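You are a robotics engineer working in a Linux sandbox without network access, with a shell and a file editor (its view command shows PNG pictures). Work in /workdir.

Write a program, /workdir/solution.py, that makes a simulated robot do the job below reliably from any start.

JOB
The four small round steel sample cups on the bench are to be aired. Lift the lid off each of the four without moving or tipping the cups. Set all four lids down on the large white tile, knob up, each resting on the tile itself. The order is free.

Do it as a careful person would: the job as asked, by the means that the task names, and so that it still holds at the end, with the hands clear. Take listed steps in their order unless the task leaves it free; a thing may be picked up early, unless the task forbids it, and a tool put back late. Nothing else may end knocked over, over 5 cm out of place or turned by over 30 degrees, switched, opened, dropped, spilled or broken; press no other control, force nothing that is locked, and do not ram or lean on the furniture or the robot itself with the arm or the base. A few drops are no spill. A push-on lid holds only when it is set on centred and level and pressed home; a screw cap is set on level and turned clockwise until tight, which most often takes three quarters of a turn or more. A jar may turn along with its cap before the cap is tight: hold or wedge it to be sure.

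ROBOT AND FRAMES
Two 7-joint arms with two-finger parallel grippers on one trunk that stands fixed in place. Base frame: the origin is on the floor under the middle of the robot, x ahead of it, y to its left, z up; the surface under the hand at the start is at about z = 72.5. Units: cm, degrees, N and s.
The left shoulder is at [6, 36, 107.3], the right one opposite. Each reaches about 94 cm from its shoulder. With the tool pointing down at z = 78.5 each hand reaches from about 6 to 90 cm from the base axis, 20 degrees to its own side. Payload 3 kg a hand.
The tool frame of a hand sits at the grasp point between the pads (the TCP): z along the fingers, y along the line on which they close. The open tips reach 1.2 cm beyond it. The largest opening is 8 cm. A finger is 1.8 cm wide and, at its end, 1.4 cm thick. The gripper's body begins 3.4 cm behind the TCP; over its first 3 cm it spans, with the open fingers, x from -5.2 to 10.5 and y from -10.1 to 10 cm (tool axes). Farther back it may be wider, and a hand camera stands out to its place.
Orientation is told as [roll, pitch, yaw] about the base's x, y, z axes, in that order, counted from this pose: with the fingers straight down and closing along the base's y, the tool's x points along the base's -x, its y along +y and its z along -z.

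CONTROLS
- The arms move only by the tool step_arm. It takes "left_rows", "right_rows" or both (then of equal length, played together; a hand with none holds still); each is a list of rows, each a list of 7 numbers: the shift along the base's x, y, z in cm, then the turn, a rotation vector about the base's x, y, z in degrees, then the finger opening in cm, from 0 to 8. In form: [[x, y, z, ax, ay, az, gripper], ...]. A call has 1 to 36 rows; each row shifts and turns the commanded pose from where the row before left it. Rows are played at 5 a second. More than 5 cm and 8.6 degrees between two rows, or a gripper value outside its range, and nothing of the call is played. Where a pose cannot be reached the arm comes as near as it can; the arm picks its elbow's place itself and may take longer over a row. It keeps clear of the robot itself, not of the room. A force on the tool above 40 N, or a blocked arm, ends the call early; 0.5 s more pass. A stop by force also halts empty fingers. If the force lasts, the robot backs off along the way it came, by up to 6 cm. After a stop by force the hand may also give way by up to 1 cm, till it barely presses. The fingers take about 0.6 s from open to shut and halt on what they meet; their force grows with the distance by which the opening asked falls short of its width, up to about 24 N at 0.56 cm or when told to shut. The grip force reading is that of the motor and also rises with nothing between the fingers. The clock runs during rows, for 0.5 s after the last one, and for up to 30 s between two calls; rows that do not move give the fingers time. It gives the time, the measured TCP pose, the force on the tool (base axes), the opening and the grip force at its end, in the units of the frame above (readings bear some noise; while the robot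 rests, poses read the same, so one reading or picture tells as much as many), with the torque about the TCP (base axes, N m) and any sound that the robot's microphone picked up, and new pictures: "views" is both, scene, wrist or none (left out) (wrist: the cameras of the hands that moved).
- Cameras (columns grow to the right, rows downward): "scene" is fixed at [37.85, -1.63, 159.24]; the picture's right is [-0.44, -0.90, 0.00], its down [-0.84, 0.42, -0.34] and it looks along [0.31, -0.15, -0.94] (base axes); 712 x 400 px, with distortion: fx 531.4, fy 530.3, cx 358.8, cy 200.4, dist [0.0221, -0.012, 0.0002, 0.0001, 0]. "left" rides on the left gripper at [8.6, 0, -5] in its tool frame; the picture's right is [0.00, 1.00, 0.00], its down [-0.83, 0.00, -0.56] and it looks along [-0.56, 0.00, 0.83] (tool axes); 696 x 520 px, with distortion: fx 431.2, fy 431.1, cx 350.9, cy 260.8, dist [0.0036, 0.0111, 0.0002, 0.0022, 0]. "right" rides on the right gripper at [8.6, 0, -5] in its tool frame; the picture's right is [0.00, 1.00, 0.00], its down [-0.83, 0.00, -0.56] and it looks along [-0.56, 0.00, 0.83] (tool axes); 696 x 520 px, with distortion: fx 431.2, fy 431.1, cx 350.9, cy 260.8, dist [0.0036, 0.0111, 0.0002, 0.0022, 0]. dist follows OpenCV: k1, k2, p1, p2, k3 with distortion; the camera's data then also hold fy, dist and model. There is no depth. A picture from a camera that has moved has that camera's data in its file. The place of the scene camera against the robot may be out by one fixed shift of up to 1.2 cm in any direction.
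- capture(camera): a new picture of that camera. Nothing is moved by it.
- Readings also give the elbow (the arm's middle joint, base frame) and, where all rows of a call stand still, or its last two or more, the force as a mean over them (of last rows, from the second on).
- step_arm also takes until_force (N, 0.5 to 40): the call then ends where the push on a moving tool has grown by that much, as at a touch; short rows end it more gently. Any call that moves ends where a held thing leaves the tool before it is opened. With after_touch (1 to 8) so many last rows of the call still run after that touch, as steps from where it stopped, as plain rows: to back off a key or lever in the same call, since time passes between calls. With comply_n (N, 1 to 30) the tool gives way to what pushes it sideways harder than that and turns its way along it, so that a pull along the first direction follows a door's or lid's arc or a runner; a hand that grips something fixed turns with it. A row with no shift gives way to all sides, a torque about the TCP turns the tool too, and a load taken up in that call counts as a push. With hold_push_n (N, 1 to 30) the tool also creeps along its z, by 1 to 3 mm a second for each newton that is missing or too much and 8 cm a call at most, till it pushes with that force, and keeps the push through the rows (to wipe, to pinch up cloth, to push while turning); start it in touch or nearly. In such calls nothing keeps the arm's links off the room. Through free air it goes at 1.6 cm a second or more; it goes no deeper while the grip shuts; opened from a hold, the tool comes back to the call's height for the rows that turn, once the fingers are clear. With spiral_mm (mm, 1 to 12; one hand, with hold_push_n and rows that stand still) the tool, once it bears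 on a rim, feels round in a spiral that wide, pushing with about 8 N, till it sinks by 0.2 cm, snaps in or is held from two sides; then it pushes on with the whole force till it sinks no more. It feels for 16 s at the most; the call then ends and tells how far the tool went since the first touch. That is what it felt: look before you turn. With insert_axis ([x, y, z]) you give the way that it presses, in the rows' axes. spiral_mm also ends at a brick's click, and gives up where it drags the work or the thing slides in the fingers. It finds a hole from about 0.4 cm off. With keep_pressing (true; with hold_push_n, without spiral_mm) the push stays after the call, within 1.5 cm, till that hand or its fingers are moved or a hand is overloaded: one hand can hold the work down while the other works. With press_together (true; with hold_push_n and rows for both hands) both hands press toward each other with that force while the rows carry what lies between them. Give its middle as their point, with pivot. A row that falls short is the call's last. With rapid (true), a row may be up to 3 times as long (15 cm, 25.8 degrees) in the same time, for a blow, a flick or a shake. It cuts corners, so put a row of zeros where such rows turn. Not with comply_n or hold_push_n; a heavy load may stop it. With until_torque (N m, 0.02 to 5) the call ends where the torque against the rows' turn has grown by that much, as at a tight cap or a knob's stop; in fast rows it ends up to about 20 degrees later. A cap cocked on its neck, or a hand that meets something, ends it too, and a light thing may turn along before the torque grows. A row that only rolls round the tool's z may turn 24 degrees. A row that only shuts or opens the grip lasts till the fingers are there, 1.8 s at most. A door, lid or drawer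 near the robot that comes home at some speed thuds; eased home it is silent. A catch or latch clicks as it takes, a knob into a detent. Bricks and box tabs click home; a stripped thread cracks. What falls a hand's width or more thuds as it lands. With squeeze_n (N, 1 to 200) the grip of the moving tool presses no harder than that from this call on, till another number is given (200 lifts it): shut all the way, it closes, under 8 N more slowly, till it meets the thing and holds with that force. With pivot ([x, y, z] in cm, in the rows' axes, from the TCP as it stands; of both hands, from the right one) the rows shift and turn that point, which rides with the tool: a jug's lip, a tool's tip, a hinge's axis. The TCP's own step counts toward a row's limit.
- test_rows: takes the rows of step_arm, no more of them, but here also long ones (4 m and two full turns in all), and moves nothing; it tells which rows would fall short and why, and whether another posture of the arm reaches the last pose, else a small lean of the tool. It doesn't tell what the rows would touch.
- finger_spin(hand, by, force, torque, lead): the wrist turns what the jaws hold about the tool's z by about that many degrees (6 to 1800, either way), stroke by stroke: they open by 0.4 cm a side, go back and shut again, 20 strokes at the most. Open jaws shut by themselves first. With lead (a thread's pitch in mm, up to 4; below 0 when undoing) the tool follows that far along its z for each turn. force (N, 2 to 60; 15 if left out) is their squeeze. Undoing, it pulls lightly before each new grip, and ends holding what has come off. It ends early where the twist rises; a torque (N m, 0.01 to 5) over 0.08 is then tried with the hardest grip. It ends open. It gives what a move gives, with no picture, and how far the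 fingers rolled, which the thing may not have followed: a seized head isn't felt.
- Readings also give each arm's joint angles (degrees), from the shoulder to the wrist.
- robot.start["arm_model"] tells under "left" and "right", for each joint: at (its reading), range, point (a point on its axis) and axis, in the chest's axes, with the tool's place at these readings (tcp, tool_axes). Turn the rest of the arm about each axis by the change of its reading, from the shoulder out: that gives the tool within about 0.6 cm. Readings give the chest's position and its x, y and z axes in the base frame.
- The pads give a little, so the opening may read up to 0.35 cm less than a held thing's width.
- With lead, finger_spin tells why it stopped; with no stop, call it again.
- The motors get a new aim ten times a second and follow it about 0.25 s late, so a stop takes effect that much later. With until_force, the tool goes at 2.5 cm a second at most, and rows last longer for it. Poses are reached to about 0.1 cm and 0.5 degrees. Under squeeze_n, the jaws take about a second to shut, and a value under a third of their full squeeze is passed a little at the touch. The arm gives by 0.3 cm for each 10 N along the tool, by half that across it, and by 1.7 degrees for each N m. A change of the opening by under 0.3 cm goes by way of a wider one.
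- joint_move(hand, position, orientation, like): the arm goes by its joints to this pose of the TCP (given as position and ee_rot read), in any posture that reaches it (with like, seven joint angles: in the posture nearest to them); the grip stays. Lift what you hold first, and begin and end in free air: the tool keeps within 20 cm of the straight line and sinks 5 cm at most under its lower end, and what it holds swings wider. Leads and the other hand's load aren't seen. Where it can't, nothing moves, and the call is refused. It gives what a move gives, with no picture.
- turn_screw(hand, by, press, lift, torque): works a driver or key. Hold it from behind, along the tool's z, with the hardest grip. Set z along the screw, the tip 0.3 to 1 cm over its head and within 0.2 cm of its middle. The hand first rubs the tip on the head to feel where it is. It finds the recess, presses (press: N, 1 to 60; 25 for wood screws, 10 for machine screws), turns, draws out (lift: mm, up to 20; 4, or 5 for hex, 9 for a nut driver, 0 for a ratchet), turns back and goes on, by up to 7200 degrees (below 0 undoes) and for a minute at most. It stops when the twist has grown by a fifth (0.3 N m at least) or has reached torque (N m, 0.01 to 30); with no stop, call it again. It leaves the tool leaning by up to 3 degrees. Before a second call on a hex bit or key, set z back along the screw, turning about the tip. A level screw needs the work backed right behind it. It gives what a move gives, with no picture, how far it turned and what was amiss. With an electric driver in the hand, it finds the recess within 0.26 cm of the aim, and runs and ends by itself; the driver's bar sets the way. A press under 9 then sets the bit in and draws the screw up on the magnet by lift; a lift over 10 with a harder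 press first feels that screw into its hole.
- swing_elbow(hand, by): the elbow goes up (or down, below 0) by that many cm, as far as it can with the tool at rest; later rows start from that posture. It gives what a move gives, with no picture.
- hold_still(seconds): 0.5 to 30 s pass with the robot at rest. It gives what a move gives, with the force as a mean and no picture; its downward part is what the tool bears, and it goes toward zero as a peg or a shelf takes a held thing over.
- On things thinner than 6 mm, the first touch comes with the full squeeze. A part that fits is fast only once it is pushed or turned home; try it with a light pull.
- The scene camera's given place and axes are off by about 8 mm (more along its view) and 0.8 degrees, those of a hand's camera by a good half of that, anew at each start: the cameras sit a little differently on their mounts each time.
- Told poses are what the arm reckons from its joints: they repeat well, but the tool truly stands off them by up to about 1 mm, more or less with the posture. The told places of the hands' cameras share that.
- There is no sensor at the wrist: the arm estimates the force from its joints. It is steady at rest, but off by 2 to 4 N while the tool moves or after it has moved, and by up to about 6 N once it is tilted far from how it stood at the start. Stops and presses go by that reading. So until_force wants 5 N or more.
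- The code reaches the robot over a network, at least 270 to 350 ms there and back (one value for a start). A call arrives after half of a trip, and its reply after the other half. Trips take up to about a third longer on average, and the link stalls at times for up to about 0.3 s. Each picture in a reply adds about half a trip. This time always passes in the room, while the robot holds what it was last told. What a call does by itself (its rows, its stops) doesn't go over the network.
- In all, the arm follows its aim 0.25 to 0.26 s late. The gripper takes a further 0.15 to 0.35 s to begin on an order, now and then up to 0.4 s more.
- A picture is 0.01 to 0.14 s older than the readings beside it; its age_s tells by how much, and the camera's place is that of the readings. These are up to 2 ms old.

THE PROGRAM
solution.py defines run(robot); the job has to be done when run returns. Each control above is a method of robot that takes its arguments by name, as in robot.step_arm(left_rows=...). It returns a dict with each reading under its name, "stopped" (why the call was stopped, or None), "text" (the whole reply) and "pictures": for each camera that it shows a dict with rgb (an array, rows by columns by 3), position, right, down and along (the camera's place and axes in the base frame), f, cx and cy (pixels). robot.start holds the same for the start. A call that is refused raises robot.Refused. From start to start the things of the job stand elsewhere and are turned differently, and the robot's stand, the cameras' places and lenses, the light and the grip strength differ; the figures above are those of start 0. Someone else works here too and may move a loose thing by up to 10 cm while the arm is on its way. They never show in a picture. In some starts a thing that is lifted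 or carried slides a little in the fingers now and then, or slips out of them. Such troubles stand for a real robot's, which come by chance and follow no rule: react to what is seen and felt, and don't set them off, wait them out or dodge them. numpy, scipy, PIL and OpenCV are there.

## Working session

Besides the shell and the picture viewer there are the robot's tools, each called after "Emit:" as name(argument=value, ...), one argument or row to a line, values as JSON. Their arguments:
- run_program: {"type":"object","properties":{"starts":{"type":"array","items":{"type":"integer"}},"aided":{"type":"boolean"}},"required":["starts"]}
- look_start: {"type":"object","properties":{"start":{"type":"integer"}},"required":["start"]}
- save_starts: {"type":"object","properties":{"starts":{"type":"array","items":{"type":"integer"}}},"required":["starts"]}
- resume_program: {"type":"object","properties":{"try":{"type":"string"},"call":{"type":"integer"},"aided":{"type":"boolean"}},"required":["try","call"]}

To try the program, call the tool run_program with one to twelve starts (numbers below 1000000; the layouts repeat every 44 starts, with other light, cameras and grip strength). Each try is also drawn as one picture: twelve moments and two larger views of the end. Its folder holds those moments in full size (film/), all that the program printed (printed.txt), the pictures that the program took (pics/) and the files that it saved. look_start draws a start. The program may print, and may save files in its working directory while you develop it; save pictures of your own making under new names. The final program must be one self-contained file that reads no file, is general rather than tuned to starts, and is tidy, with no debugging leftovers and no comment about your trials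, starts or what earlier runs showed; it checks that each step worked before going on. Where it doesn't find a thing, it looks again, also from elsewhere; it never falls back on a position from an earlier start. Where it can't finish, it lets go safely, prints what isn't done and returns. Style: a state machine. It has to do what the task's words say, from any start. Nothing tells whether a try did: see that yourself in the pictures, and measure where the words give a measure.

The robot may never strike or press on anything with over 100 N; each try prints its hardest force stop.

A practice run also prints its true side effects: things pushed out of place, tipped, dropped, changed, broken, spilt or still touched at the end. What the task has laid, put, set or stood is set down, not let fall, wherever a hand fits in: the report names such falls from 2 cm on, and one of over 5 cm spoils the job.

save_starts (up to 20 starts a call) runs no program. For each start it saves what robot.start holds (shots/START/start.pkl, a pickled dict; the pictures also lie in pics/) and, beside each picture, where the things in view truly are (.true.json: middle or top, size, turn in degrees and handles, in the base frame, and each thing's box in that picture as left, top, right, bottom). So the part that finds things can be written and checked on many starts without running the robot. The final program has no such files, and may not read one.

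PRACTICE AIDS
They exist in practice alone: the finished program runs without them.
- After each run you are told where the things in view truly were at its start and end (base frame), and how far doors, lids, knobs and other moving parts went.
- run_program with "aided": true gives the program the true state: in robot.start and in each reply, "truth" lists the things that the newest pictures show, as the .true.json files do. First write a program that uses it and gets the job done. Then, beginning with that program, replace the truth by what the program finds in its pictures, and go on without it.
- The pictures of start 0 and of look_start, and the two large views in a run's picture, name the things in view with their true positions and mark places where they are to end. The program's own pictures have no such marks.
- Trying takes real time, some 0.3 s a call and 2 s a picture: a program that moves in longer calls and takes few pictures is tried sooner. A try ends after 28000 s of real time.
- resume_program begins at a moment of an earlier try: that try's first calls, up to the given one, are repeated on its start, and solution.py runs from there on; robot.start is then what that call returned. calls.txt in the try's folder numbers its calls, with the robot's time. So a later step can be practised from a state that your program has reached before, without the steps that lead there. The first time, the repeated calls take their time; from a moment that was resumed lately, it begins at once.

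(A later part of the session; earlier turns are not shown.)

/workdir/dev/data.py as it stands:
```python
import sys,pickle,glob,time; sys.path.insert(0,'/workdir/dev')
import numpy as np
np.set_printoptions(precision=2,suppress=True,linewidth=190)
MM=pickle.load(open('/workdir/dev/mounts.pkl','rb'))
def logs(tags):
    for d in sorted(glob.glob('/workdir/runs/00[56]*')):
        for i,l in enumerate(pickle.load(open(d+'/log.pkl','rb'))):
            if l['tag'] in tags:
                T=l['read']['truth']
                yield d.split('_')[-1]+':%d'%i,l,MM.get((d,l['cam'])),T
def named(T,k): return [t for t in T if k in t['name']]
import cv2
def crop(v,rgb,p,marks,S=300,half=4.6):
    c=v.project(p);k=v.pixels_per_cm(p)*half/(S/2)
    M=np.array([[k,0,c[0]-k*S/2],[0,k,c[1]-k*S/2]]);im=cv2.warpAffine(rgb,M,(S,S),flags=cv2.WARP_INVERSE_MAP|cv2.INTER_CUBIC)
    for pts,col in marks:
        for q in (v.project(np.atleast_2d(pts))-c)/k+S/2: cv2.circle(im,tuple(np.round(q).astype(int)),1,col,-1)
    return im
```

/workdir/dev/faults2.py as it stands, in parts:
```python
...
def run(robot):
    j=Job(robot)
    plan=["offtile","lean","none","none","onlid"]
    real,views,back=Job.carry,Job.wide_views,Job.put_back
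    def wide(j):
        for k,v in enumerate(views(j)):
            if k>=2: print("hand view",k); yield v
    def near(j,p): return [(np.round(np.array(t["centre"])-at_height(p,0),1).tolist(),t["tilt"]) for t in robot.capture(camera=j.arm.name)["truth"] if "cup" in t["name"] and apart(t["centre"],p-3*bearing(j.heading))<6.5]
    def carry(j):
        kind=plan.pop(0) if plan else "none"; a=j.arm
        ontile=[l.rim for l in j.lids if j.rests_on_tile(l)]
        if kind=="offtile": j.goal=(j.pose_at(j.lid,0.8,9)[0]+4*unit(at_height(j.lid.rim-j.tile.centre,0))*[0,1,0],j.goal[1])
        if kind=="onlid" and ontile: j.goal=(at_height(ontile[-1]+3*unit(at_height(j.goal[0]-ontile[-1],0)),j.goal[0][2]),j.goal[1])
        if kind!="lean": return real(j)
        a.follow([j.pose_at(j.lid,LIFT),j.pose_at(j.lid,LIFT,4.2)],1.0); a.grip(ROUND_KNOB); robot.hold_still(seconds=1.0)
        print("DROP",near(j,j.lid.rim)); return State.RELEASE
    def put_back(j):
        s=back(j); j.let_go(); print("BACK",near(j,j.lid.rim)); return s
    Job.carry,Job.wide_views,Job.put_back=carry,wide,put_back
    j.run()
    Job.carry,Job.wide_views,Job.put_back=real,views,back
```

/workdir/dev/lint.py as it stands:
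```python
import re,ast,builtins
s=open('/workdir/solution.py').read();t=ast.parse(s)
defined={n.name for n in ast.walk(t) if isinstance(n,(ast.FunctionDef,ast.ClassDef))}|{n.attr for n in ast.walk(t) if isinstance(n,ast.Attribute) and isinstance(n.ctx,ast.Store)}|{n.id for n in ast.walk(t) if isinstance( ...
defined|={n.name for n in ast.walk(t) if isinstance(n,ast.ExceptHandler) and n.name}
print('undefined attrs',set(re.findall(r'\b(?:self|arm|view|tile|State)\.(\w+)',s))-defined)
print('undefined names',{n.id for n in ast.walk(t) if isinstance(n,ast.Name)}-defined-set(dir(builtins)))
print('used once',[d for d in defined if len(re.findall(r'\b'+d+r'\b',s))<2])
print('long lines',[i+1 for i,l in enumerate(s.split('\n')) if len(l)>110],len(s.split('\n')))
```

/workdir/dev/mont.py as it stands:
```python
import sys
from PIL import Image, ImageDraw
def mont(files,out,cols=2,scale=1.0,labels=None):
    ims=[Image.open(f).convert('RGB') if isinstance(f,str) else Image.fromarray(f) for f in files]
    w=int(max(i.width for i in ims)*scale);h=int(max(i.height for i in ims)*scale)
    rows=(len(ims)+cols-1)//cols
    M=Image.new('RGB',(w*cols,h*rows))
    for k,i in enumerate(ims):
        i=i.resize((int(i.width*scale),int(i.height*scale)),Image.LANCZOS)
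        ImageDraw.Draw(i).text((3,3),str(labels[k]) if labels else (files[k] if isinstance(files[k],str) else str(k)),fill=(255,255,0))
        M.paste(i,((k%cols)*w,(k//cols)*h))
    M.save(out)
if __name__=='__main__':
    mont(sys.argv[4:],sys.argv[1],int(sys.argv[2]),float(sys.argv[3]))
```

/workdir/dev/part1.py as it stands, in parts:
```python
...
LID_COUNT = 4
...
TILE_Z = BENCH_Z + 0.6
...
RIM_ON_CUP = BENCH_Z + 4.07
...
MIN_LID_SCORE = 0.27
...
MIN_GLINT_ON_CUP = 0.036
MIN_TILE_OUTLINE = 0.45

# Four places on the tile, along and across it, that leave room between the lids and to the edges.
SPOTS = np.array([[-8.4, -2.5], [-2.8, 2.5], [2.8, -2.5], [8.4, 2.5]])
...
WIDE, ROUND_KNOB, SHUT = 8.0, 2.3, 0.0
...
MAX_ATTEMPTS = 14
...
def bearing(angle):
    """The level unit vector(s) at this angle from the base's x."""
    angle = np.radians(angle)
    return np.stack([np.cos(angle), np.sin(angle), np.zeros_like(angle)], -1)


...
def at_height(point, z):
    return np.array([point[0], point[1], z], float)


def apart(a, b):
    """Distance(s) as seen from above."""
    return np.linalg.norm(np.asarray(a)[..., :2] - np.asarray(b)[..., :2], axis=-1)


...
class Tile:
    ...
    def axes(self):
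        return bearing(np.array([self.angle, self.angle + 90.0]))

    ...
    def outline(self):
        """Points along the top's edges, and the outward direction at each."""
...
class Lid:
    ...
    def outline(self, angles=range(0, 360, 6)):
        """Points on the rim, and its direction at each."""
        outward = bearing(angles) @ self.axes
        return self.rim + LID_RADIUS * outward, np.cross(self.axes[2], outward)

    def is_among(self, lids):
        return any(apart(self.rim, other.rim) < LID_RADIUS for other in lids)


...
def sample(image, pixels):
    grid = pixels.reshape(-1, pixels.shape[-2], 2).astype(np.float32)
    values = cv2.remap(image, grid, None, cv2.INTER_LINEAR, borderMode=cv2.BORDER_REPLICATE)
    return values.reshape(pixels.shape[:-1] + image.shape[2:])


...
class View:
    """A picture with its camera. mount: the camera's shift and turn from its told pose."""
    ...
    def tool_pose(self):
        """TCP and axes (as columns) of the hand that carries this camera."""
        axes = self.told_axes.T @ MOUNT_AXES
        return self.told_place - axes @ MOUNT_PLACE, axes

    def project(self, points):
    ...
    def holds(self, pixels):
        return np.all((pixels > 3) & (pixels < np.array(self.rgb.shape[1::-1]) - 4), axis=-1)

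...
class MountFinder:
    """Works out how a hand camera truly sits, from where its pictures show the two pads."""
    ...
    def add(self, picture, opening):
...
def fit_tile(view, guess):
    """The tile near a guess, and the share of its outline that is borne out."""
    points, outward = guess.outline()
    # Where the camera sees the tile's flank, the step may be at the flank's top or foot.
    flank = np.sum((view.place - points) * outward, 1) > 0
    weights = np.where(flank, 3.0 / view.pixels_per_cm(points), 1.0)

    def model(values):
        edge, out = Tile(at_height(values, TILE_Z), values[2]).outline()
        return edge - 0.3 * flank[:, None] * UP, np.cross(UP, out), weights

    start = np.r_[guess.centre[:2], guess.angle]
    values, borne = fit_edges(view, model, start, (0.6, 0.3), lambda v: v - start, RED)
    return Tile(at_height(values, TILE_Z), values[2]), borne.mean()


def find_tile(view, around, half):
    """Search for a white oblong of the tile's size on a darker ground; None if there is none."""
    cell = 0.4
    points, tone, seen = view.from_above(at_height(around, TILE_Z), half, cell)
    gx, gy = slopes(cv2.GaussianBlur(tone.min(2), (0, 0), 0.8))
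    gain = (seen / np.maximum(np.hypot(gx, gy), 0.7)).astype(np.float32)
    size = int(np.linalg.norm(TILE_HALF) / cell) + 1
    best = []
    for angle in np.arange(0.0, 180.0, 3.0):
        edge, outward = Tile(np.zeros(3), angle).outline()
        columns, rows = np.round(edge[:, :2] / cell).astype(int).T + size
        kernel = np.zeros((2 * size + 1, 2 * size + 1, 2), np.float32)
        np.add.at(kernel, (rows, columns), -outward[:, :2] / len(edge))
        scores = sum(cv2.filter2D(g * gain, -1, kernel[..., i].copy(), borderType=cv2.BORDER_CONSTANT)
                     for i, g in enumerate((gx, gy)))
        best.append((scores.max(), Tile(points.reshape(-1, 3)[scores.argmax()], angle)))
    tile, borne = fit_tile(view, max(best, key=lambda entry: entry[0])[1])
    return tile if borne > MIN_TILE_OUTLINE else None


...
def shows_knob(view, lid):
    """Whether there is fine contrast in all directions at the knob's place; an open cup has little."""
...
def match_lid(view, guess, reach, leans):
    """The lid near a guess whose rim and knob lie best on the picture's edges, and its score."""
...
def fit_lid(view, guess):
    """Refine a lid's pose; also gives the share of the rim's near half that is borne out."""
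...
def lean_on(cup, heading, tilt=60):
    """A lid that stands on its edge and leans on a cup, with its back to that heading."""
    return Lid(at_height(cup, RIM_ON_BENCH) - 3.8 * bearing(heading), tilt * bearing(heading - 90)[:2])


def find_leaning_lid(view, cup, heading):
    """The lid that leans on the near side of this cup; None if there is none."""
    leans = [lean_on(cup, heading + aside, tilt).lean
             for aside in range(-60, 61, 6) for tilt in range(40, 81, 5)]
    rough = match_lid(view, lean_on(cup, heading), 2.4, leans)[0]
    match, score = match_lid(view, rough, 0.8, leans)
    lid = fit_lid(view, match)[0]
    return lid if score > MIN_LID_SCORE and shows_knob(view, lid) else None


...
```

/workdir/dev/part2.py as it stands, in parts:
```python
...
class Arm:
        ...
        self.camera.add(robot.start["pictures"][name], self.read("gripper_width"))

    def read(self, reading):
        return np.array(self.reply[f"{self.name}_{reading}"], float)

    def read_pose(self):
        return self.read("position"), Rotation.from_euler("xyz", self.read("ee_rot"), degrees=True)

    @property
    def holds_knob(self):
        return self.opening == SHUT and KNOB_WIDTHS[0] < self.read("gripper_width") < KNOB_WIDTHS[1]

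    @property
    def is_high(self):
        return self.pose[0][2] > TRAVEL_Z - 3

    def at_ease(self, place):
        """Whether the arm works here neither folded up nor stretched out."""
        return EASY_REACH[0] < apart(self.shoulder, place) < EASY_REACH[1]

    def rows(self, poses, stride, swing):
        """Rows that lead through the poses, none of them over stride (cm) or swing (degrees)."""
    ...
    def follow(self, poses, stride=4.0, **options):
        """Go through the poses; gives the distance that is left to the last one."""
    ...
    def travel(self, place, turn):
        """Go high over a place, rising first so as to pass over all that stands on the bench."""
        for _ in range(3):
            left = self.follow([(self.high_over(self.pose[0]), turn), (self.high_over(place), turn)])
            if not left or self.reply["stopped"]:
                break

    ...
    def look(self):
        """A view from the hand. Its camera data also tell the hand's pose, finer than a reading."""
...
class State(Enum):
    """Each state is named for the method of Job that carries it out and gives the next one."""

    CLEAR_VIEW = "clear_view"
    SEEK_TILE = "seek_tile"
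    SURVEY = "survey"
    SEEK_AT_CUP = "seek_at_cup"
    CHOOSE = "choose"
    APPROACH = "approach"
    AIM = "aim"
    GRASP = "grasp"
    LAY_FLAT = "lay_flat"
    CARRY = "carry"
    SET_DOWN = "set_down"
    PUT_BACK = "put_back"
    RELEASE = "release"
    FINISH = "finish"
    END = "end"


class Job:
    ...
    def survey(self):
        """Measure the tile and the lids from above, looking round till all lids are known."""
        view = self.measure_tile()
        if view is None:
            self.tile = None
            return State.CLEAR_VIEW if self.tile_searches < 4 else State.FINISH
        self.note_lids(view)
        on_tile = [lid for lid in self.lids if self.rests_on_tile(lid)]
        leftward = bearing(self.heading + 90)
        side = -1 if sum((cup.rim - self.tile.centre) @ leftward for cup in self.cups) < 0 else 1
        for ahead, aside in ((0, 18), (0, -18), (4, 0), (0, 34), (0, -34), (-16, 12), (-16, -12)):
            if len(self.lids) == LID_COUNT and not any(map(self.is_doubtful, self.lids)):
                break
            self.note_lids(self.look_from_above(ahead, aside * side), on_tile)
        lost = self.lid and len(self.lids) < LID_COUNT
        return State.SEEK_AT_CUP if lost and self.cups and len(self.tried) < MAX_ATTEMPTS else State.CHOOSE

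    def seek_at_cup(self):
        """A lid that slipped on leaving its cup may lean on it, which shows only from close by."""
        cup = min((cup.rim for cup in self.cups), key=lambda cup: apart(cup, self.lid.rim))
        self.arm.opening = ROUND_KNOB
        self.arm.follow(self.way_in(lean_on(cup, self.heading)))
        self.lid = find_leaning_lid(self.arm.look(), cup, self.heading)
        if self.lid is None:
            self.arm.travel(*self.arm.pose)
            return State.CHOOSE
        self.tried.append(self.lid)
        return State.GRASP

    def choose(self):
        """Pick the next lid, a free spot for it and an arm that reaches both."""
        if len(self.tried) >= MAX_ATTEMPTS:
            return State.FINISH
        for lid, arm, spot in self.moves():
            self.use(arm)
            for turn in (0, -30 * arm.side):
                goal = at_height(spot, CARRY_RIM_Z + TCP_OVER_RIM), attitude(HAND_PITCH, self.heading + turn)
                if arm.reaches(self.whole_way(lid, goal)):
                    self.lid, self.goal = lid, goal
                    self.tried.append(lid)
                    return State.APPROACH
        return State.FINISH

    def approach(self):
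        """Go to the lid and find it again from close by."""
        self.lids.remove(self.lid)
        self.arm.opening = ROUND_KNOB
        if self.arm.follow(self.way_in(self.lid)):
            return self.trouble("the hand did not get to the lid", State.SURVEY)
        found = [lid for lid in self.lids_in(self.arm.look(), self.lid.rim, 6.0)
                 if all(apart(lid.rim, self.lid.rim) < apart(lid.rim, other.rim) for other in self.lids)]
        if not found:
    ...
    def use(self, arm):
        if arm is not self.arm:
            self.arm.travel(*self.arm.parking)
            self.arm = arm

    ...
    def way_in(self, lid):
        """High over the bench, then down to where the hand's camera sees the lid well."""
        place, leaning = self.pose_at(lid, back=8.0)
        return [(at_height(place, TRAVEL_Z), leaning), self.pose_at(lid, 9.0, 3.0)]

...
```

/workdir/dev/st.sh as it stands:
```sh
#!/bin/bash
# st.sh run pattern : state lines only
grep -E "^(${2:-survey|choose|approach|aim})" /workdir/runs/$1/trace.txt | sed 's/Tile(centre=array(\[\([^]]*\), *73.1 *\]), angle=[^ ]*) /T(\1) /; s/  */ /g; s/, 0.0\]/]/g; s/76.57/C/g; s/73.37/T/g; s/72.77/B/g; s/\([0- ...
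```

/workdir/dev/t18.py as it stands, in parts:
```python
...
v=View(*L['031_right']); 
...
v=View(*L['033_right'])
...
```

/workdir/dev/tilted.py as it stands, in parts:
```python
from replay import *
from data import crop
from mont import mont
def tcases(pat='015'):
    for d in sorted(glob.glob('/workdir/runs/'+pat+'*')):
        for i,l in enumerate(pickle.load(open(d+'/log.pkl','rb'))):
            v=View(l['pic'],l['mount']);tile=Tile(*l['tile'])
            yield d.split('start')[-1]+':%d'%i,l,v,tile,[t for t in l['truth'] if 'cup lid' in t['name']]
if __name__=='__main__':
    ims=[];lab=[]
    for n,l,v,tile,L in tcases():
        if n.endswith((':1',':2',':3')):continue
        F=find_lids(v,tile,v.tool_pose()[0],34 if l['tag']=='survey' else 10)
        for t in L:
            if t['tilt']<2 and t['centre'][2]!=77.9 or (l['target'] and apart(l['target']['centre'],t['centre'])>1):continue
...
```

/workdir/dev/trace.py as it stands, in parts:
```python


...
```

```bash
cd /workdir && sed 's/  */ /g' runs/027_start34/trace.txt | cut -c1-200; ls runs/027_start34/pics/*.png; for s in 5 30; do echo == $s; dev/st.sh 027_start$s "survey|seek_at|approach" | cut -c1-170 | head -14; done
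```

```text
play right 5.5 [ 29.96 -52.03 104.01] [ 0.2 -0.1 0.1] 7.99 [0. 0.5 0.4] [ -0.1 -55.7 -32.4 163.3 -27.8 70. -9.8] []
play left 7.8 [ 30.03 51.97 103.92] [ 0. -0.2 0. ] 7.99 [0.4 0.9 1. ] [-28.3 -48.3 -5.3 164.9 -4.3 63.2 -29.9] []
clear_view => SEEK_TILE right None [] None
play right 11.2 [ 31.89 -35.03 104.02] [ -0.3 -0.2 -20.3] 7.99 [-0.8 -1.2 0.5] [ 10.1 -56.2 -7.7 168.4 -7.3 67.7 28.8] []
seek_tile => SURVEY right Tile(centre=array([ 68.25, -47.36, 73.1 ]), angle=np.float64(134.83166654156926)) [] None
play right 17.9 [ 64.75 -50.9 104.03] [ 0.3 0.1 45. ] 7.99 [-1.2 -0.3 0.3] [ 33. 18. -51.7 107.5 16. 62.3 -69.9] []
unwind right 22.8 [ 64.72 -50.85 103.98] [ 0.3 0.2 44.8] 7.99 [-0.3 0. -0.7] [-44.1 13.6 32.1 108. -8.1 61.1 -53.5] []
play right 26.0 [ 68.49 -39.26 104. ] [ 0. -0.2 45.3] 7.99 [-1.3 0. 0.3] [-34.1 17.5 34.3 103.5 -11. 62.1 -41.1] []
play right 30.6 [ 75.55 -58.35 104.06] [-0.1 -0.2 44.8] 7.99 [-1.3 -0.1 -0.6] [-36.5 38.4 27.5 71.3 -17.2 74.2 -54.3] []
play right 33.7 [ 77.99 -48. 104.07] [-0.1 0. 45.2] 7.99 [-0.3 0.7 -0.2] [-28.5 38.4 28.1 71.4 -17.7 74.3 -46.1] []
play right 37.7 [ 57.25 -27.92 103.97] [ 0. 0.1 44.6] 7.99 [ 0. 0.4 -0.9] [-31.4 -3.8 39.9 126.8 2.9 56.2 -37.8] []
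play right 42.7 [ 73.68 -63.13 104.16] [ 0.3 0. 45.4] 7.99 [-1.3 0.2 0.3] [-38.7 37.9 24.7 71. -15.4 74.5 -59.8] []
play right 45.5 [ 61.48 -54.7 103.96] [-0.2 -0.4 44.7] 7.99 [-1.3 -1. -0.6] [-46. 8.8 28.5 113.4 -4.7 58.6 -60.1] []
play right 49.3 [ 71.51 -68.27 104.16] [ 0. 0. 44.9] 7.99 [-0.3 -0.7 -0.7] [-42.9 37.8 24.5 71.1 -15.3 74.2 -63.7] []
survey => CHOOSE right Tile(centre=array([ 81.22, -51.88, 73.1 ]), angle=np.float64(134.98105298667744)) [] None
choose => FINISH right Tile(centre=array([ 81.22, -51.88, 73.1 ]), angle=np.float64(134.98105298667744)) [] None
finish => END right Tile(centre=array([ 81.22, -51.88, 73.1 ]), angle=np.float64(134.98105298667744)) [] None
runs/027_start34/pics/000_left.png
runs/027_start34/pics/000_right.png
runs/027_start34/pics/000_scene.png
runs/027_start34/pics/004_scene.png
runs/027_start34/pics/005_scene.png
runs/027_start34/pics/007_right.png
runs/027_start34/pics/010_right.png
runs/027_start34/pics/014_right.png
runs/027_start34/pics/016_right.png
runs/027_start34/pics/019_right.png
runs/027_start34/pics/021_right.png
runs/027_start34/pics/024_right.png
runs/027_start34/pics/026_right.png
runs/027_start34/pics/029_right.png
== 5
survey => CHOOSE left T(50.1 4.4) [[65.8 15.7 C] [66.2 2.0 C] [66.2 -11.3 C] [65.7 22.6 C]] None
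approach => AIM left T(50.1 4.4) [[65.8 15.7 C] [66.2 -11.3 C] [65.7 22.6 C]] [66.3 2.1 C 0. ]
survey => CHOOSE left T(50.2 4.3) [[65.8 15.7 C] [66.2 1.9 C] [66.2 -11.4 C] [65.8 22.6 C]] [66.3 2.1 C 0. ]
approach => AIM left T(50.2 4.3) [[65.8 15.7 C] [66.2 1.9 C] [65.8 22.6 C]] [ 66.4 -11.2 C 0. ]
survey => CHOOSE left T(50.2 4.3) [[66.2 1.9 C] [62.0 -13.7 B] [65.6 15.6 C] [65.5 22.6 C]] [ 66.4 -11.2 C 0. ]
approach => SURVEY left T(50.2 4.3) [[66.2 1.9 C] [65.6 15.6 C] [65.5 22.6 C]] [ 62.0 -13.7 B 0. ]
survey => CHOOSE left T(50.2 4.3) [[66.1 1.9 C] [62.0 -13.7 B] [65.6 15.6 C] [65.6 22.6 C]] [ 62.0 -13.7 B 0. ]
approach => AIM left T(50.2 4.3) [[66.1 1.9 C] [62.0 -13.7 B] [65.6 22.6 C]] [65.8 15.8 C 0. ]
survey => SEEK_AT_CUP left T(50.2 4.3) [[49.6 -4.5 T] [66.1 1.9 C] [65.5 22.6 C]] [65.8 15.8 C 0. ]
seek_at_cup => CHOOSE left T(50.2 4.3) [[49.6 -4.5 T] [66.1 1.9 C] [65.5 22.6 C]] None
approach => AIM left T(50.2 4.3) [[49.6 -4.5 T] [66.1 1.9 C]] [65.7 22.7 C 0. ]
survey => CHOOSE left T(50.2 4.3) [[66.1 1.9 C] [49.6 -4.5 T] [46.8 2.4 T] [62.0 -13.7 B]] [65.8 22.8 C 0. ]
approach => SURVEY left T(50.2 4.3) [[66.1 1.9 C] [49.6 -4.5 T] [46.8 2.4 T]] [ 62.0 -13.7 B 0. ]
survey => CHOOSE left T(50.2 4.3) [[66.1 1.9 C] [49.6 -4.5 T] [46.8 2.3 T] [62.0 -13.7 B]] [ 62.0 -13.7 B 0. ]
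== 30
survey => CHOOSE right T(60.2 -5.6) [[76.0 -8.1 C] [75.5 5.4 C] [76.1 -21.5 C] [75.5 12.3 C]] None
approach => AIM right T(60.2 -5.6) [[75.5 5.4 C] [76.1 -21.5 C] [75.5 12.3 C]] [76.3 -8. C 0. ]
survey => CHOOSE right T(60.2 -5.6) [[75.6 5.4 C] [76.0 -8.1 C] [76.1 -21.4 C] [75.5 12.3 C]] [76.4 -7.9 C 0. ]
approach => AIM right T(60.2 -5.6) [[75.6 5.4 C] [76.0 -8.1 C] [75.5 12.3 C]] [ 76.5 -21.4 C 0. ]
survey => SEEK_AT_CUP right T(60.2 -5.6) [[75.7 -8.3 C] [75.3 5.4 C] [75.2 12.4 C]] [ 76.6 -21.3 C 0. ]
seek_at_cup => CHOOSE right T(60.2 -5.6) [[75.7 -8.3 C] [75.3 5.4 C] [75.2 12.4 C]] None
approach => AIM left T(60.2 -5.6) [[75.7 -8.3 C] [75.2 12.4 C]] [76.1 5.6 C 0. ]
survey => SEEK_AT_CUP left T(60.8 -5.8) [[76.9 -8.4 C] [58.2 -8.8 T] [76.4 12.2 C]] [76.0 5.6 C 0. ]
seek_at_cup => CHOOSE left T(60.8 -5.8) [[76.9 -8.4 C] [58.2 -8.8 T] [76.4 12.2 C]] None
approach => AIM left T(60.8 -5.8) [[76.9 -8.4 C] [58.2 -8.8 T]] [76.0 12.6 C 0. ]
survey => SEEK_AT_CUP left T(60.8 -5.7) [[58.2 -8.9 T] [76.9 -8.4 C] [58.2 2.4 T]] [76.0 12.6 C 0. ]
seek_at_cup => CHOOSE left T(60.8 -5.7) [[58.2 -8.9 T] [76.9 -8.4 C] [58.2 2.4 T]] None
approach => AIM right T(60.8 -5.7) [[58.2 -8.9 T] [58.2 2.4 T]] [76.3 -8.0 C 0. ]
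survey => SEEK_AT_CUP right T(60.3  -5.6) [[57.5 -8.7 T] [57.4 2.4 T] [75.8 -8.3 C]] [76.4 -8. C 0. ]
```

```bash
cd /workdir && python dev/mont.py dev/m1.png 4 0.5 $(ls runs/027_start34/pics/*.png | grep -v 000_ | head -8)
```

```text
(no output)
```

View /workdir/dev/m1.png

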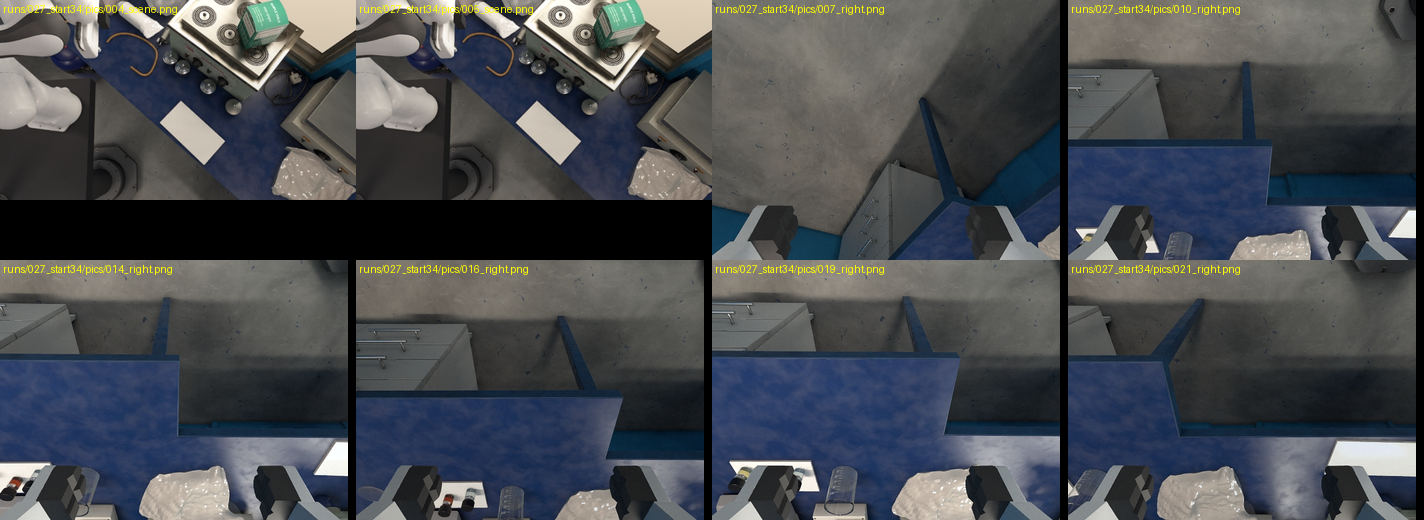

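```bash
cd /workdir && cat dev/lib.py | head -40; cat dev/t22.py; grep -n "" runs/027_start30/trace.txt | grep -B2 -m1 seek_at_cup | sed 's/  */ /g' | cut -c1-120; ls shots | wc -l; ls runs | wc -l
```

```text
import numpy as np, pickle
from scipy.spatial.transform import Rotation as Rot
R0=np.diag([-1.,1,-1])
def ori(roll,pitch,yaw): return Rot.from_euler('xyz',[roll,pitch,yaw],degrees=True)
class B:
    def __init__(s,robot):
        s.r=robot; s.last=dict(robot.start); s.grip={h:min(8,robot.start[h+'_gripper_width']) for h in('left','right')}; s.log=[]; s.cmd={}
    def upd(s,res):
        s.last.update(res); return res
    def pose(s,h): return np.array(s.last[h+'_position']),ori(*s.last[h+'_ee_rot'])
    def go(s,h,p,o=None,g=None,step=4,**kw):
        p0,r0=s.cmd.get(h) or s.pose(h); r=r0 if o is None else ori(*o)
        if g is not None: s.grip[h]=g
        d=np.array(p)-p0; w=(r*r0.inv()).as_rotvec(degrees=True)
        n=int(max(1,np.ceil(np.linalg.norm(d)/step),np.ceil(np.linalg.norm(w)/7)))
        rows=[[*map(float,d/n),*map(float,w/n),s.grip[h]]]*n
        res=s.upd(s.r.step_arm(**{h+'_rows':rows},**kw))
        s.cmd[h]=None if res['stopped'] else (np.array(p,float),r)
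        print('go',h,np.round(p,2),'err',np.round(np.array(res[h+'_position'])-p,2),'->',res[h+'_position'],res[h+'_ee_rot'],res[h+'_contact_force'],res[h+'_gripper_width'],res[h+'_gripper_force'],res['stopped'])
        return res
    def snap(s,c,tag=''):
        res=s.r.capture(camera=c); s.upd(res)
        s.log.append(dict(tag=tag,cam=c,pic=res['pictures'][c],read={k:v for k,v in s.last.items() if k not in('pictures','arm_model')}))
        return res
    def save(s): pickle.dump(s.log,open('log.pkl','wb'))
from tilted import *
ims=[]
for n,l,v,tile,L in tcases('019'):
    if l['tag']!='aim':continue
    h=l['heading'];cup=min(l['cups'],key=lambda c:apart(c,v.tool_pose()[0]+7*bearing(h)))
    t=[t for t in L if apart(t['centre'],cup)<6.2 and 30<t['tilt']<90]
    leans = [lean_on(cup, h + aside, tilt).lean for aside in range(-60, 61, 6) for tilt in range(40, 81, 5)]
    m,s=match_lid(v,lean_on(cup,h),2.4,leans);m,s=match_lid(v,m,0.8,leans);f,b=fit_lid(v,m)
    if t or s>.25: ims.append(crop(v,l['pic']['rgb'],f.rim,[(f.outline()[0],(255,0,0)),(f.knob,(255,0,0))],S=260,half=5))
    print(n,t and t[0]['tilt'],'s %.2f b %.2f k %d tilt %d'%(s,b,shows_knob(v,f),f.tilt),t and f.rim+.97*f.axes[2]-t[0]['centre'],bool(find_leaning_lid(v,cup,h)))
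mont(ims,'/tmp/m.png',5)
55:play right 106.7 [ 67.01 -21.65 86.27] [ 0.2 -20.1 1. ] 2.29 [ 1. -1.1 1.8] [ -0.8 26.9 11.6 122.3 -34.6 13.6 40.1] [
56:play right 110.3 [ 66.99 -21.55 104.13] [ 0.2 -20.1 1. ] 2.29 [ 0.4 -0.1 0.8] [ -9.7 7.7 23.9 120.5 -13.1 33.3 22.2] 
57:seek_at_cup => CHOOSE right Tile(centre=array([60.27, -5.62, 73.1 ]), angle=np.float64(92.92682857307506)) [[75.78, -
44
97
```

```bash
cd /workdir && cat > dev/pic.py <<'E'
import sys,json,glob,cv2,numpy as np
sys.path.insert(0,'/workdir/dev')
from part1 import *
np.set_printoptions(precision=2,suppress=True,linewidth=200)
def load(png):
    d=json.load(open(png[:-4]+'.json')); d=d.get('camera',d) if isinstance(d.get('camera'),dict) else d
    d['rgb']=cv2.imread(png)[...,::-1]; return d
E
cat runs/027_start30/pics/000_right.json | cut -c1-700; echo; awk '$2>106 && $2<108' runs/027_start30/calls.txt; python - <<'E'
import sys; sys.path.insert(0,'/workdir/dev')
from pic import *
for f in sorted(glob.glob('runs/027_start30/pics/*right.png'))[:30]:
    p=load(f); t=View(p).tool_pose()[0]
    if t[2]<90 and t[1]<-20: print(f,t)
E
```

```text
{"position": [57.13, -24.03, 101.82], "right": [0.0004, 1.0, -0.0008], "down": [0.827, 0.0001, 0.5623], "along": [0.5623, -0.0009, -0.827], "f": 431.2, "cx": 350.9, "cy": 260.8, "fy": 431.1, "dist": [0.0036, 0.0111, 0.0002, 0.0022, 0], "model": "radial", "age_s": 0.077}

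59 106.7 s step_arm
60 107.1 s capture
runs/027_start30/pics/041_right.png [ 73.18 -21.55  88.41]
runs/027_start30/pics/043_right.png [ 76.   -21.43  81.94]
runs/027_start30/pics/051_right.png [ 72.47 -21.48  80.87]
runs/027_start30/pics/077_right.png [ 67.11 -21.69  86.19]
```

```bash
cd /workdir && cat > dev/t23.py <<'E'
from pic import *
def mount(run,hand):
    m=MountFinder()
    for f in sorted(glob.glob(f'{run}/pics/*{hand}.png'))[:9]:
        p=load(f)
        if View(p).tool_pose()[0][2]>100 or f.endswith(f'000_{hand}.png'): m.add(p,7.99)
    return m.mount
if __name__=='__main__':
    run='/workdir/runs/027_start30'; p=load(run+'/pics/077_right.png'); v=View(p,mount(run,'right'))
    h=1.0;cup=np.array([76.1,-21.5,RIM_ON_CUP])
    leans = [lean_on(cup, h + aside, tilt).lean for aside in range(-60, 61, 6) for tilt in range(40, 81, 5)]
    im=p['rgb'].copy()
    m,s=match_lid(v,lean_on(cup,h),2.4,leans);print(m.rim,m.tilt,s);m,s=match_lid(v,m,0.8,leans);f,b=fit_lid(v,m);print(f.rim,f.tilt,s,b,shows_knob(v,f),f.rim+.97*f.axes[2])
    for q in v.project(np.r_[f.outline()[0],[f.knob]]): cv2.circle(im,tuple(map(int,q)),1,(255,0,0),-1)
    cv2.imwrite('/workdir/dev/m1.png',im[:400,:,::-1])
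E
cd dev && python t23.py
```

```text
[ 72.49 -23.32  75.15] 55.0 0.37428771010219697
[ 73.18 -22.91  74.75] 43.9018658288222 0.42644576433060666 0.8888888888888888 False [ 72.6  -22.56  75.45]
```

View /workdir/dev/m1.png

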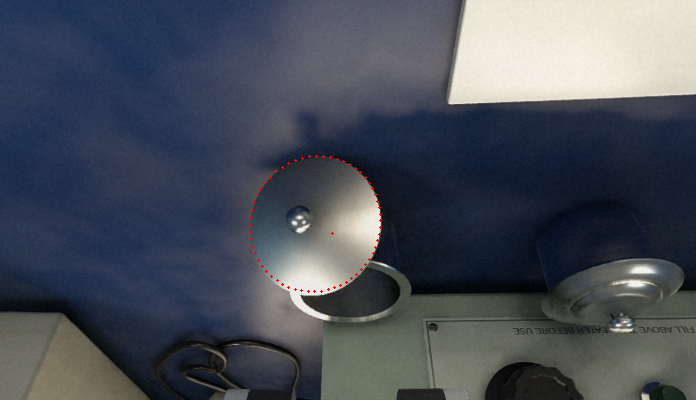

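```bash
cd /workdir && cat > dev/t24.py <<'E'
from tilted import tcases
from t23 import *
import pickle,os
def cases():
    out=[]
    for n,l,v,tile,L in tcases('019'):
        if l['tag']!='aim':continue
        h=l['heading'];cup=min(l['cups'],key=lambda c:apart(c,v.tool_pose()[0]+7*bearing(h)))
        t=[t for t in L if apart(t['centre'],cup)<6.2 and 30<t['tilt']<90]
        out.append((n,v,cup,h,t and (t[0]['centre'],t[0]['tilt'])))
    for run,cups,lids in (('027_start30',[(76.1,-21.5),(76,-8.1),(75.5,5.4),(75.5,12.3)],[([71.9,-23.3,75.7],61)]),('027_start5',[(66.2,-11.3),(66.2,2),(65.8,15.7),(65.7,22.6)],[([61.2,-13.5,75.3],42)]),
                          ('027_start23',[(70.8,12.8),(70.9,5.8),(71.4,-7.9),(71.5,-21.3)],[]),('027_start26',[(70.8,12.8),(70.9,5.8),(71.4,-7.9),(71.5,-21.3)],[])):
        for hand in('left','right'):
            m=mount('/workdir/runs/'+run,hand)
            for f in sorted(glob.glob(f'/workdir/runs/{run}/pics/*{hand}.png'))[1:]:
                v=View(load(f),m); t=v.tool_pose()[0]
                cup=at_height(min(cups,key=lambda c:apart(c,t+[7,0,0])),RIM_ON_CUP)
                if 84<t[2]<87 and apart(cup,t+[8,0,0])<4:
                    tr=[l for l in lids if apart(l[0],cup)<6.5]
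                    out.append((run+f[-14:-4],v,cup,1.0,tr and tr[0]))
    return out
def A(v,cup,h): return find_leaning_lid(v,cup,h)
def B(v,cup,h):
    leans = [lean_on(cup, h + aside, tilt).lean for aside in range(-60, 61, 6) for tilt in range(40, 81, 5)]
    rough = match_lid(v, lean_on(cup, h), 2.4, leans)[0]
    ms=sorted((match_lid(v, rough, 0.8, [lean]) for lean in leans),key=lambda m:-m[1])
    return next((fit_lid(v,l)[0] for l,s in ms if s>MIN_LID_SCORE and shows_knob(v,l)),None)
if __name__=='__main__':
  for n,v,cup,h,t in cases():
    r=[f(v,cup,h) for f in (A,B)]
    if t or any(r): print(n,t and t[1],*[l and (round(l.tilt),t and l.rim+.97*l.axes[2]-t[0]) for l in r])
    else: print('.',end='')
E
cd dev && time python t24.py
```

```text
0:0 40 (40, array([-0.12,  0.08,  0.11])) (40, array([-0.12,  0.08,  0.11]))
.0:4 73 (66, array([-0.27,  0.12,  0.15])) (66, array([-0.27,  0.12,  0.15]))
0:6 73 (66, array([-0.27,  0.06,  0.15])) (66, array([-0.27,  0.06,  0.15]))
....2:0 75 (76, array([-0.49, -0.16,  0.18])) (76, array([-0.49, -0.16,  0.18]))
2:2 64 (67, array([-0.52, -0.15,  0.16])) (67, array([-0.52, -0.15,  0.16]))
...34:2 76 (77, array([-0.22, -0.1 ,  0.18])) (77, array([-0.22, -0.1 ,  0.18]))
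........7:4 43 (42, array([-0.12,  0.07,  0.08])) (42, array([-0.12,  0.07,  0.08]))
7:6 62 (63, array([-0.31,  0.09,  0.03])) (63, array([-0.31,  0.09,  0.03]))
..027_start30/077_right 61 None (63, array([-0.31, -0.24,  0.12]))
..027_start30/309_right 61 (62, array([-0.27, -0.26,  0.12])) (62, array([-0.27, -0.26,  0.12]))
027_start5s/078_left 42 (41, array([-0.17,  0.14,  0.07])) (41, array([-0.17,  0.14,  0.07]))
.027_start5s/175_left 42 (41, array([-0.16,  0.15,  0.07])) (41, array([-0.16,  0.15,  0.07]))
..........
real	1m34.723s
user	1m32.798s
sys	0m1.476s
```

```bash
cd /workdir/dev && cat > t25.py <<'E'
from pic import *
from multiprocessing import Pool
def stat(f):
    v=View(load(f))
    if 'scene' not in f and v.tool_pose()[0][2]<103: return
    t=find_tile(v,np.array([55.,0]),60.)
    if not t: return
    e,o=t.outline(); px=v.project(e-0.6*o); ok=v.holds(px)
    i=sample(v.rgb,px[None])[0][ok]
    return f,np.median(i.min(1)),np.percentile(v.rgb.min(2),99),t.centre[:2]
fs=glob.glob('../shots/*/pics/*scene.png')+glob.glob('../runs/020_*/pics/*.png')+glob.glob('../runs/027_start34/pics/*.png')+glob.glob('../runs/027_*/pics/00[6-9]_*.png')+glob.glob('../runs/01[3-8]*/pics/00[4-9]*.png')
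with Pool() as p: R=[r for r in p.map(stat,sorted(set(fs))) if r]
print(len(R))
for r in sorted(R,key=lambda r:r[1])[:16]: print(r[0][3:],int(r[1]),int(r[2]),r[3])
print(np.percentile([r[1]/r[2] for r in R if '027_start34' not in r[0]],[0,1,5,50]))
E
nproc; time python t25.py
```

```text
2
228
runs/027_start34/pics/016_right.png 38 167 [ 88.26 -36.91]
runs/027_start34/pics/029_right.png 41 178 [ 88.24 -37.14]
runs/027_start34/pics/024_right.png 42 185 [ 88.24 -37.04]
runs/027_start34/pics/026_right.png 59 185 [ 81.48 -52.3 ]
runs/027_start34/pics/010_right.png 65 191 [ 81.69 -51.83]
runs/027_start34/pics/007_right.png 71 142 [ 68.54 -47.78]
runs/027_start5/pics/007_right.png 94 163 [ 87.06 -36.33]
shots/37/pics/000_scene.png 173 221 [ 51.84 -13.26]
runs/015_start5/pics/008_left.png 173 177 [50.5   3.94]
runs/017_start5/pics/008_left.png 173 177 [50.46  3.95]
shots/24/pics/000_scene.png 174 233 [55.32  3.09]
runs/020_start140/pics/000_scene.png 174 235 [42.98  3.54]
runs/014_start61/pics/009_right.png 176 194 [58.76 -7.13]
runs/020_start148/pics/000_scene.png 176 225 [ 54.99 -13.9 ]
runs/020_start151/pics/000_scene.png 177 229 [ 58.72 -11.64]
runs/014_start61/pics/007_right.png 178 181 [58.49 -7.11]
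[0.58 0.75 0.79 0.95]
real	1m23.324s
user	2m23.317s
sys	0m1.605s
```

```bash
cd /workdir && python - <<'E'
import sys
sys.path.insert(0,'dev'); from sub import sub
sub('dev/part1.py',[
("MIN_TILE_OUTLINE = 0.45\n","MIN_TILE_OUTLINE = 0.45\nMIN_TILE_WHITENESS = 120\n"),
('"""The tile near a guess, and the share of its outline that is borne out."""','"""The tile near a guess; None unless enough of its outline shows, with white inside it."""'),
("""    return Tile(at_height(values, TILE_Z), values[2]), borne.mean()
""","""    tile = Tile(at_height(values, TILE_Z), values[2])
    points, outward = tile.outline()
    white = sample(view.rgb, view.project(points - 0.6 * outward)).min(1) > MIN_TILE_WHITENESS
    return tile if borne.mean() > MIN_TILE_OUTLINE and white[borne].mean() > 0.5 else None
"""),
("""    tile, borne = fit_tile(view, max(best, key=lambda entry: entry[0])[1])
    return tile if borne > MIN_TILE_OUTLINE else None
""","""    return fit_tile(view, max(best, key=lambda entry: entry[0])[1])
"""),
("""    match, score = match_lid(view, rough, 0.8, leans)
    lid = fit_lid(view, match)[0]
    return lid if score > MIN_LID_SCORE and shows_knob(view, lid) else None
""","""    matches = [match_lid(view, rough, 0.8, [lean]) for lean in leans]
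    for lid, score in sorted(matches, key=lambda match: -match[1]):
        if score > MIN_LID_SCORE and shows_knob(view, lid):
            return fit_lid(view, lid)[0]
    return None
"""),
])
sub('dev/part2.py',[
('    SEEK_AT_CUP = "seek_at_cup"\n','    SEEK_AT_CUPS = "seek_at_cups"\n'),
("""            if len(self.lids) == LID_COUNT and not any(map(self.is_doubtful, self.lids)):
                break
""","""            if self.knows_all_lids:
                break
"""),
('''        lost = self.lid and len(self.lids) < LID_COUNT
        return State.SEEK_AT_CUP if lost and self.cups and len(self.tried) < MAX_ATTEMPTS else State.CHOOSE

    def seek_at_cup(self):
        """A lid that slipped on leaving its cup may lean on it, which shows only from close by."""
        cup = min((cup.rim for cup in self.cups), key=lambda cup: apart(cup, self.lid.rim))
        self.arm.opening = ROUND_KNOB
        self.arm.follow(self.way_in(lean_on(cup, self.heading)))
        self.lid = find_leaning_lid(self.arm.look(), cup, self.heading)
        if self.lid is None:
            self.arm.travel(*self.arm.pose)
            return State.CHOOSE
        self.tried.append(self.lid)
        return State.GRASP

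    def choose(self):
        """Pick the next lid, a free spot for it and an arm that reaches both."""
        if len(self.tried) >= MAX_ATTEMPTS:
            return State.FINISH
''','''        if len(self.tried) >= MAX_ATTEMPTS:
            return State.FINISH
        return State.CHOOSE if self.knows_all_lids else State.SEEK_AT_CUPS

    def seek_at_cups(self):
        """A lid that slipped on leaving its cup may lean on it, which shows only from close by."""
        for cup in (cup.rim for cup in self.cups if not cup.is_among(self.lids)):
            self.use(min(self.arms, key=lambda arm: (not arm.at_ease(cup), arm is not self.arm)))
            self.arm.opening = ROUND_KNOB
            if not self.arm.follow(self.way_in(lean_on(cup, self.heading))):
                self.lid = find_leaning_lid(self.arm.look(), cup, self.heading)
                if self.lid:
                    self.tried.append(self.lid)
                    return State.GRASP
            self.arm.travel(*self.arm.pose)
        return State.CHOOSE

    def choose(self):
        """Pick the next lid, a free spot for it and an arm that reaches both."""
'''),
('''    @property
    def height_doubt(self):''','''    @property
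    def knows_all_lids(self):
        return len(self.lids) == LID_COUNT and not any(map(self.is_doubtful, self.lids))

    @property
    def height_doubt(self):'''),
])
s=open('dev/faults2.py').read()
s=s.replace('plan=["offtile","lean","none","none","onlid"]','plan=["offtile","lean"]')
open('dev/faults2.py','w').write(s)
E
cat dev/part1.py dev/part2.py dev/trace.py dev/faults2.py > solution.py; python dev/lint.py; cd dev; python t25.py | head -5
```

```text
undefined attrs set()
undefined names set()
used once []
long lines [985, 987, 988, 1000, 1004, 1005, 1007] 1014
221
shots/37/pics/000_scene.png 173 221 [ 51.84 -13.26]
runs/015_start5/pics/008_left.png 173 177 [50.5   3.94]
runs/017_start5/pics/008_left.png 173 177 [50.46  3.95]
shots/24/pics/000_scene.png 174 233 [55.32  3.09]
```

```bash
cd /workdir && python - <<'E'
import sys
sys.path.insert(0,'dev'); from sub import sub
sub('dev/part2.py',[
('''        if len(self.tried) >= MAX_ATTEMPTS:
            return State.FINISH
        return State.CHOOSE if self.knows_all_lids else State.SEEK_AT_CUPS
''','''        return State.CHOOSE if self.knows_all_lids or len(self.tried) >= MAX_ATTEMPTS else State.SEEK_AT_CUPS
'''),
('''an arm that reaches both."""
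''','''an arm that reaches both."""
        if len(self.tried) >= MAX_ATTEMPTS:
            return State.FINISH
'''),
])
E
cat dev/part1.py dev/part2.py dev/trace.py dev/faults2.py > solution.py; python dev/lint.py
```

```text
undefined attrs set()
undefined names set()
used once []
long lines [985, 987, 988, 1000, 1004, 1005, 1007] 1014
```

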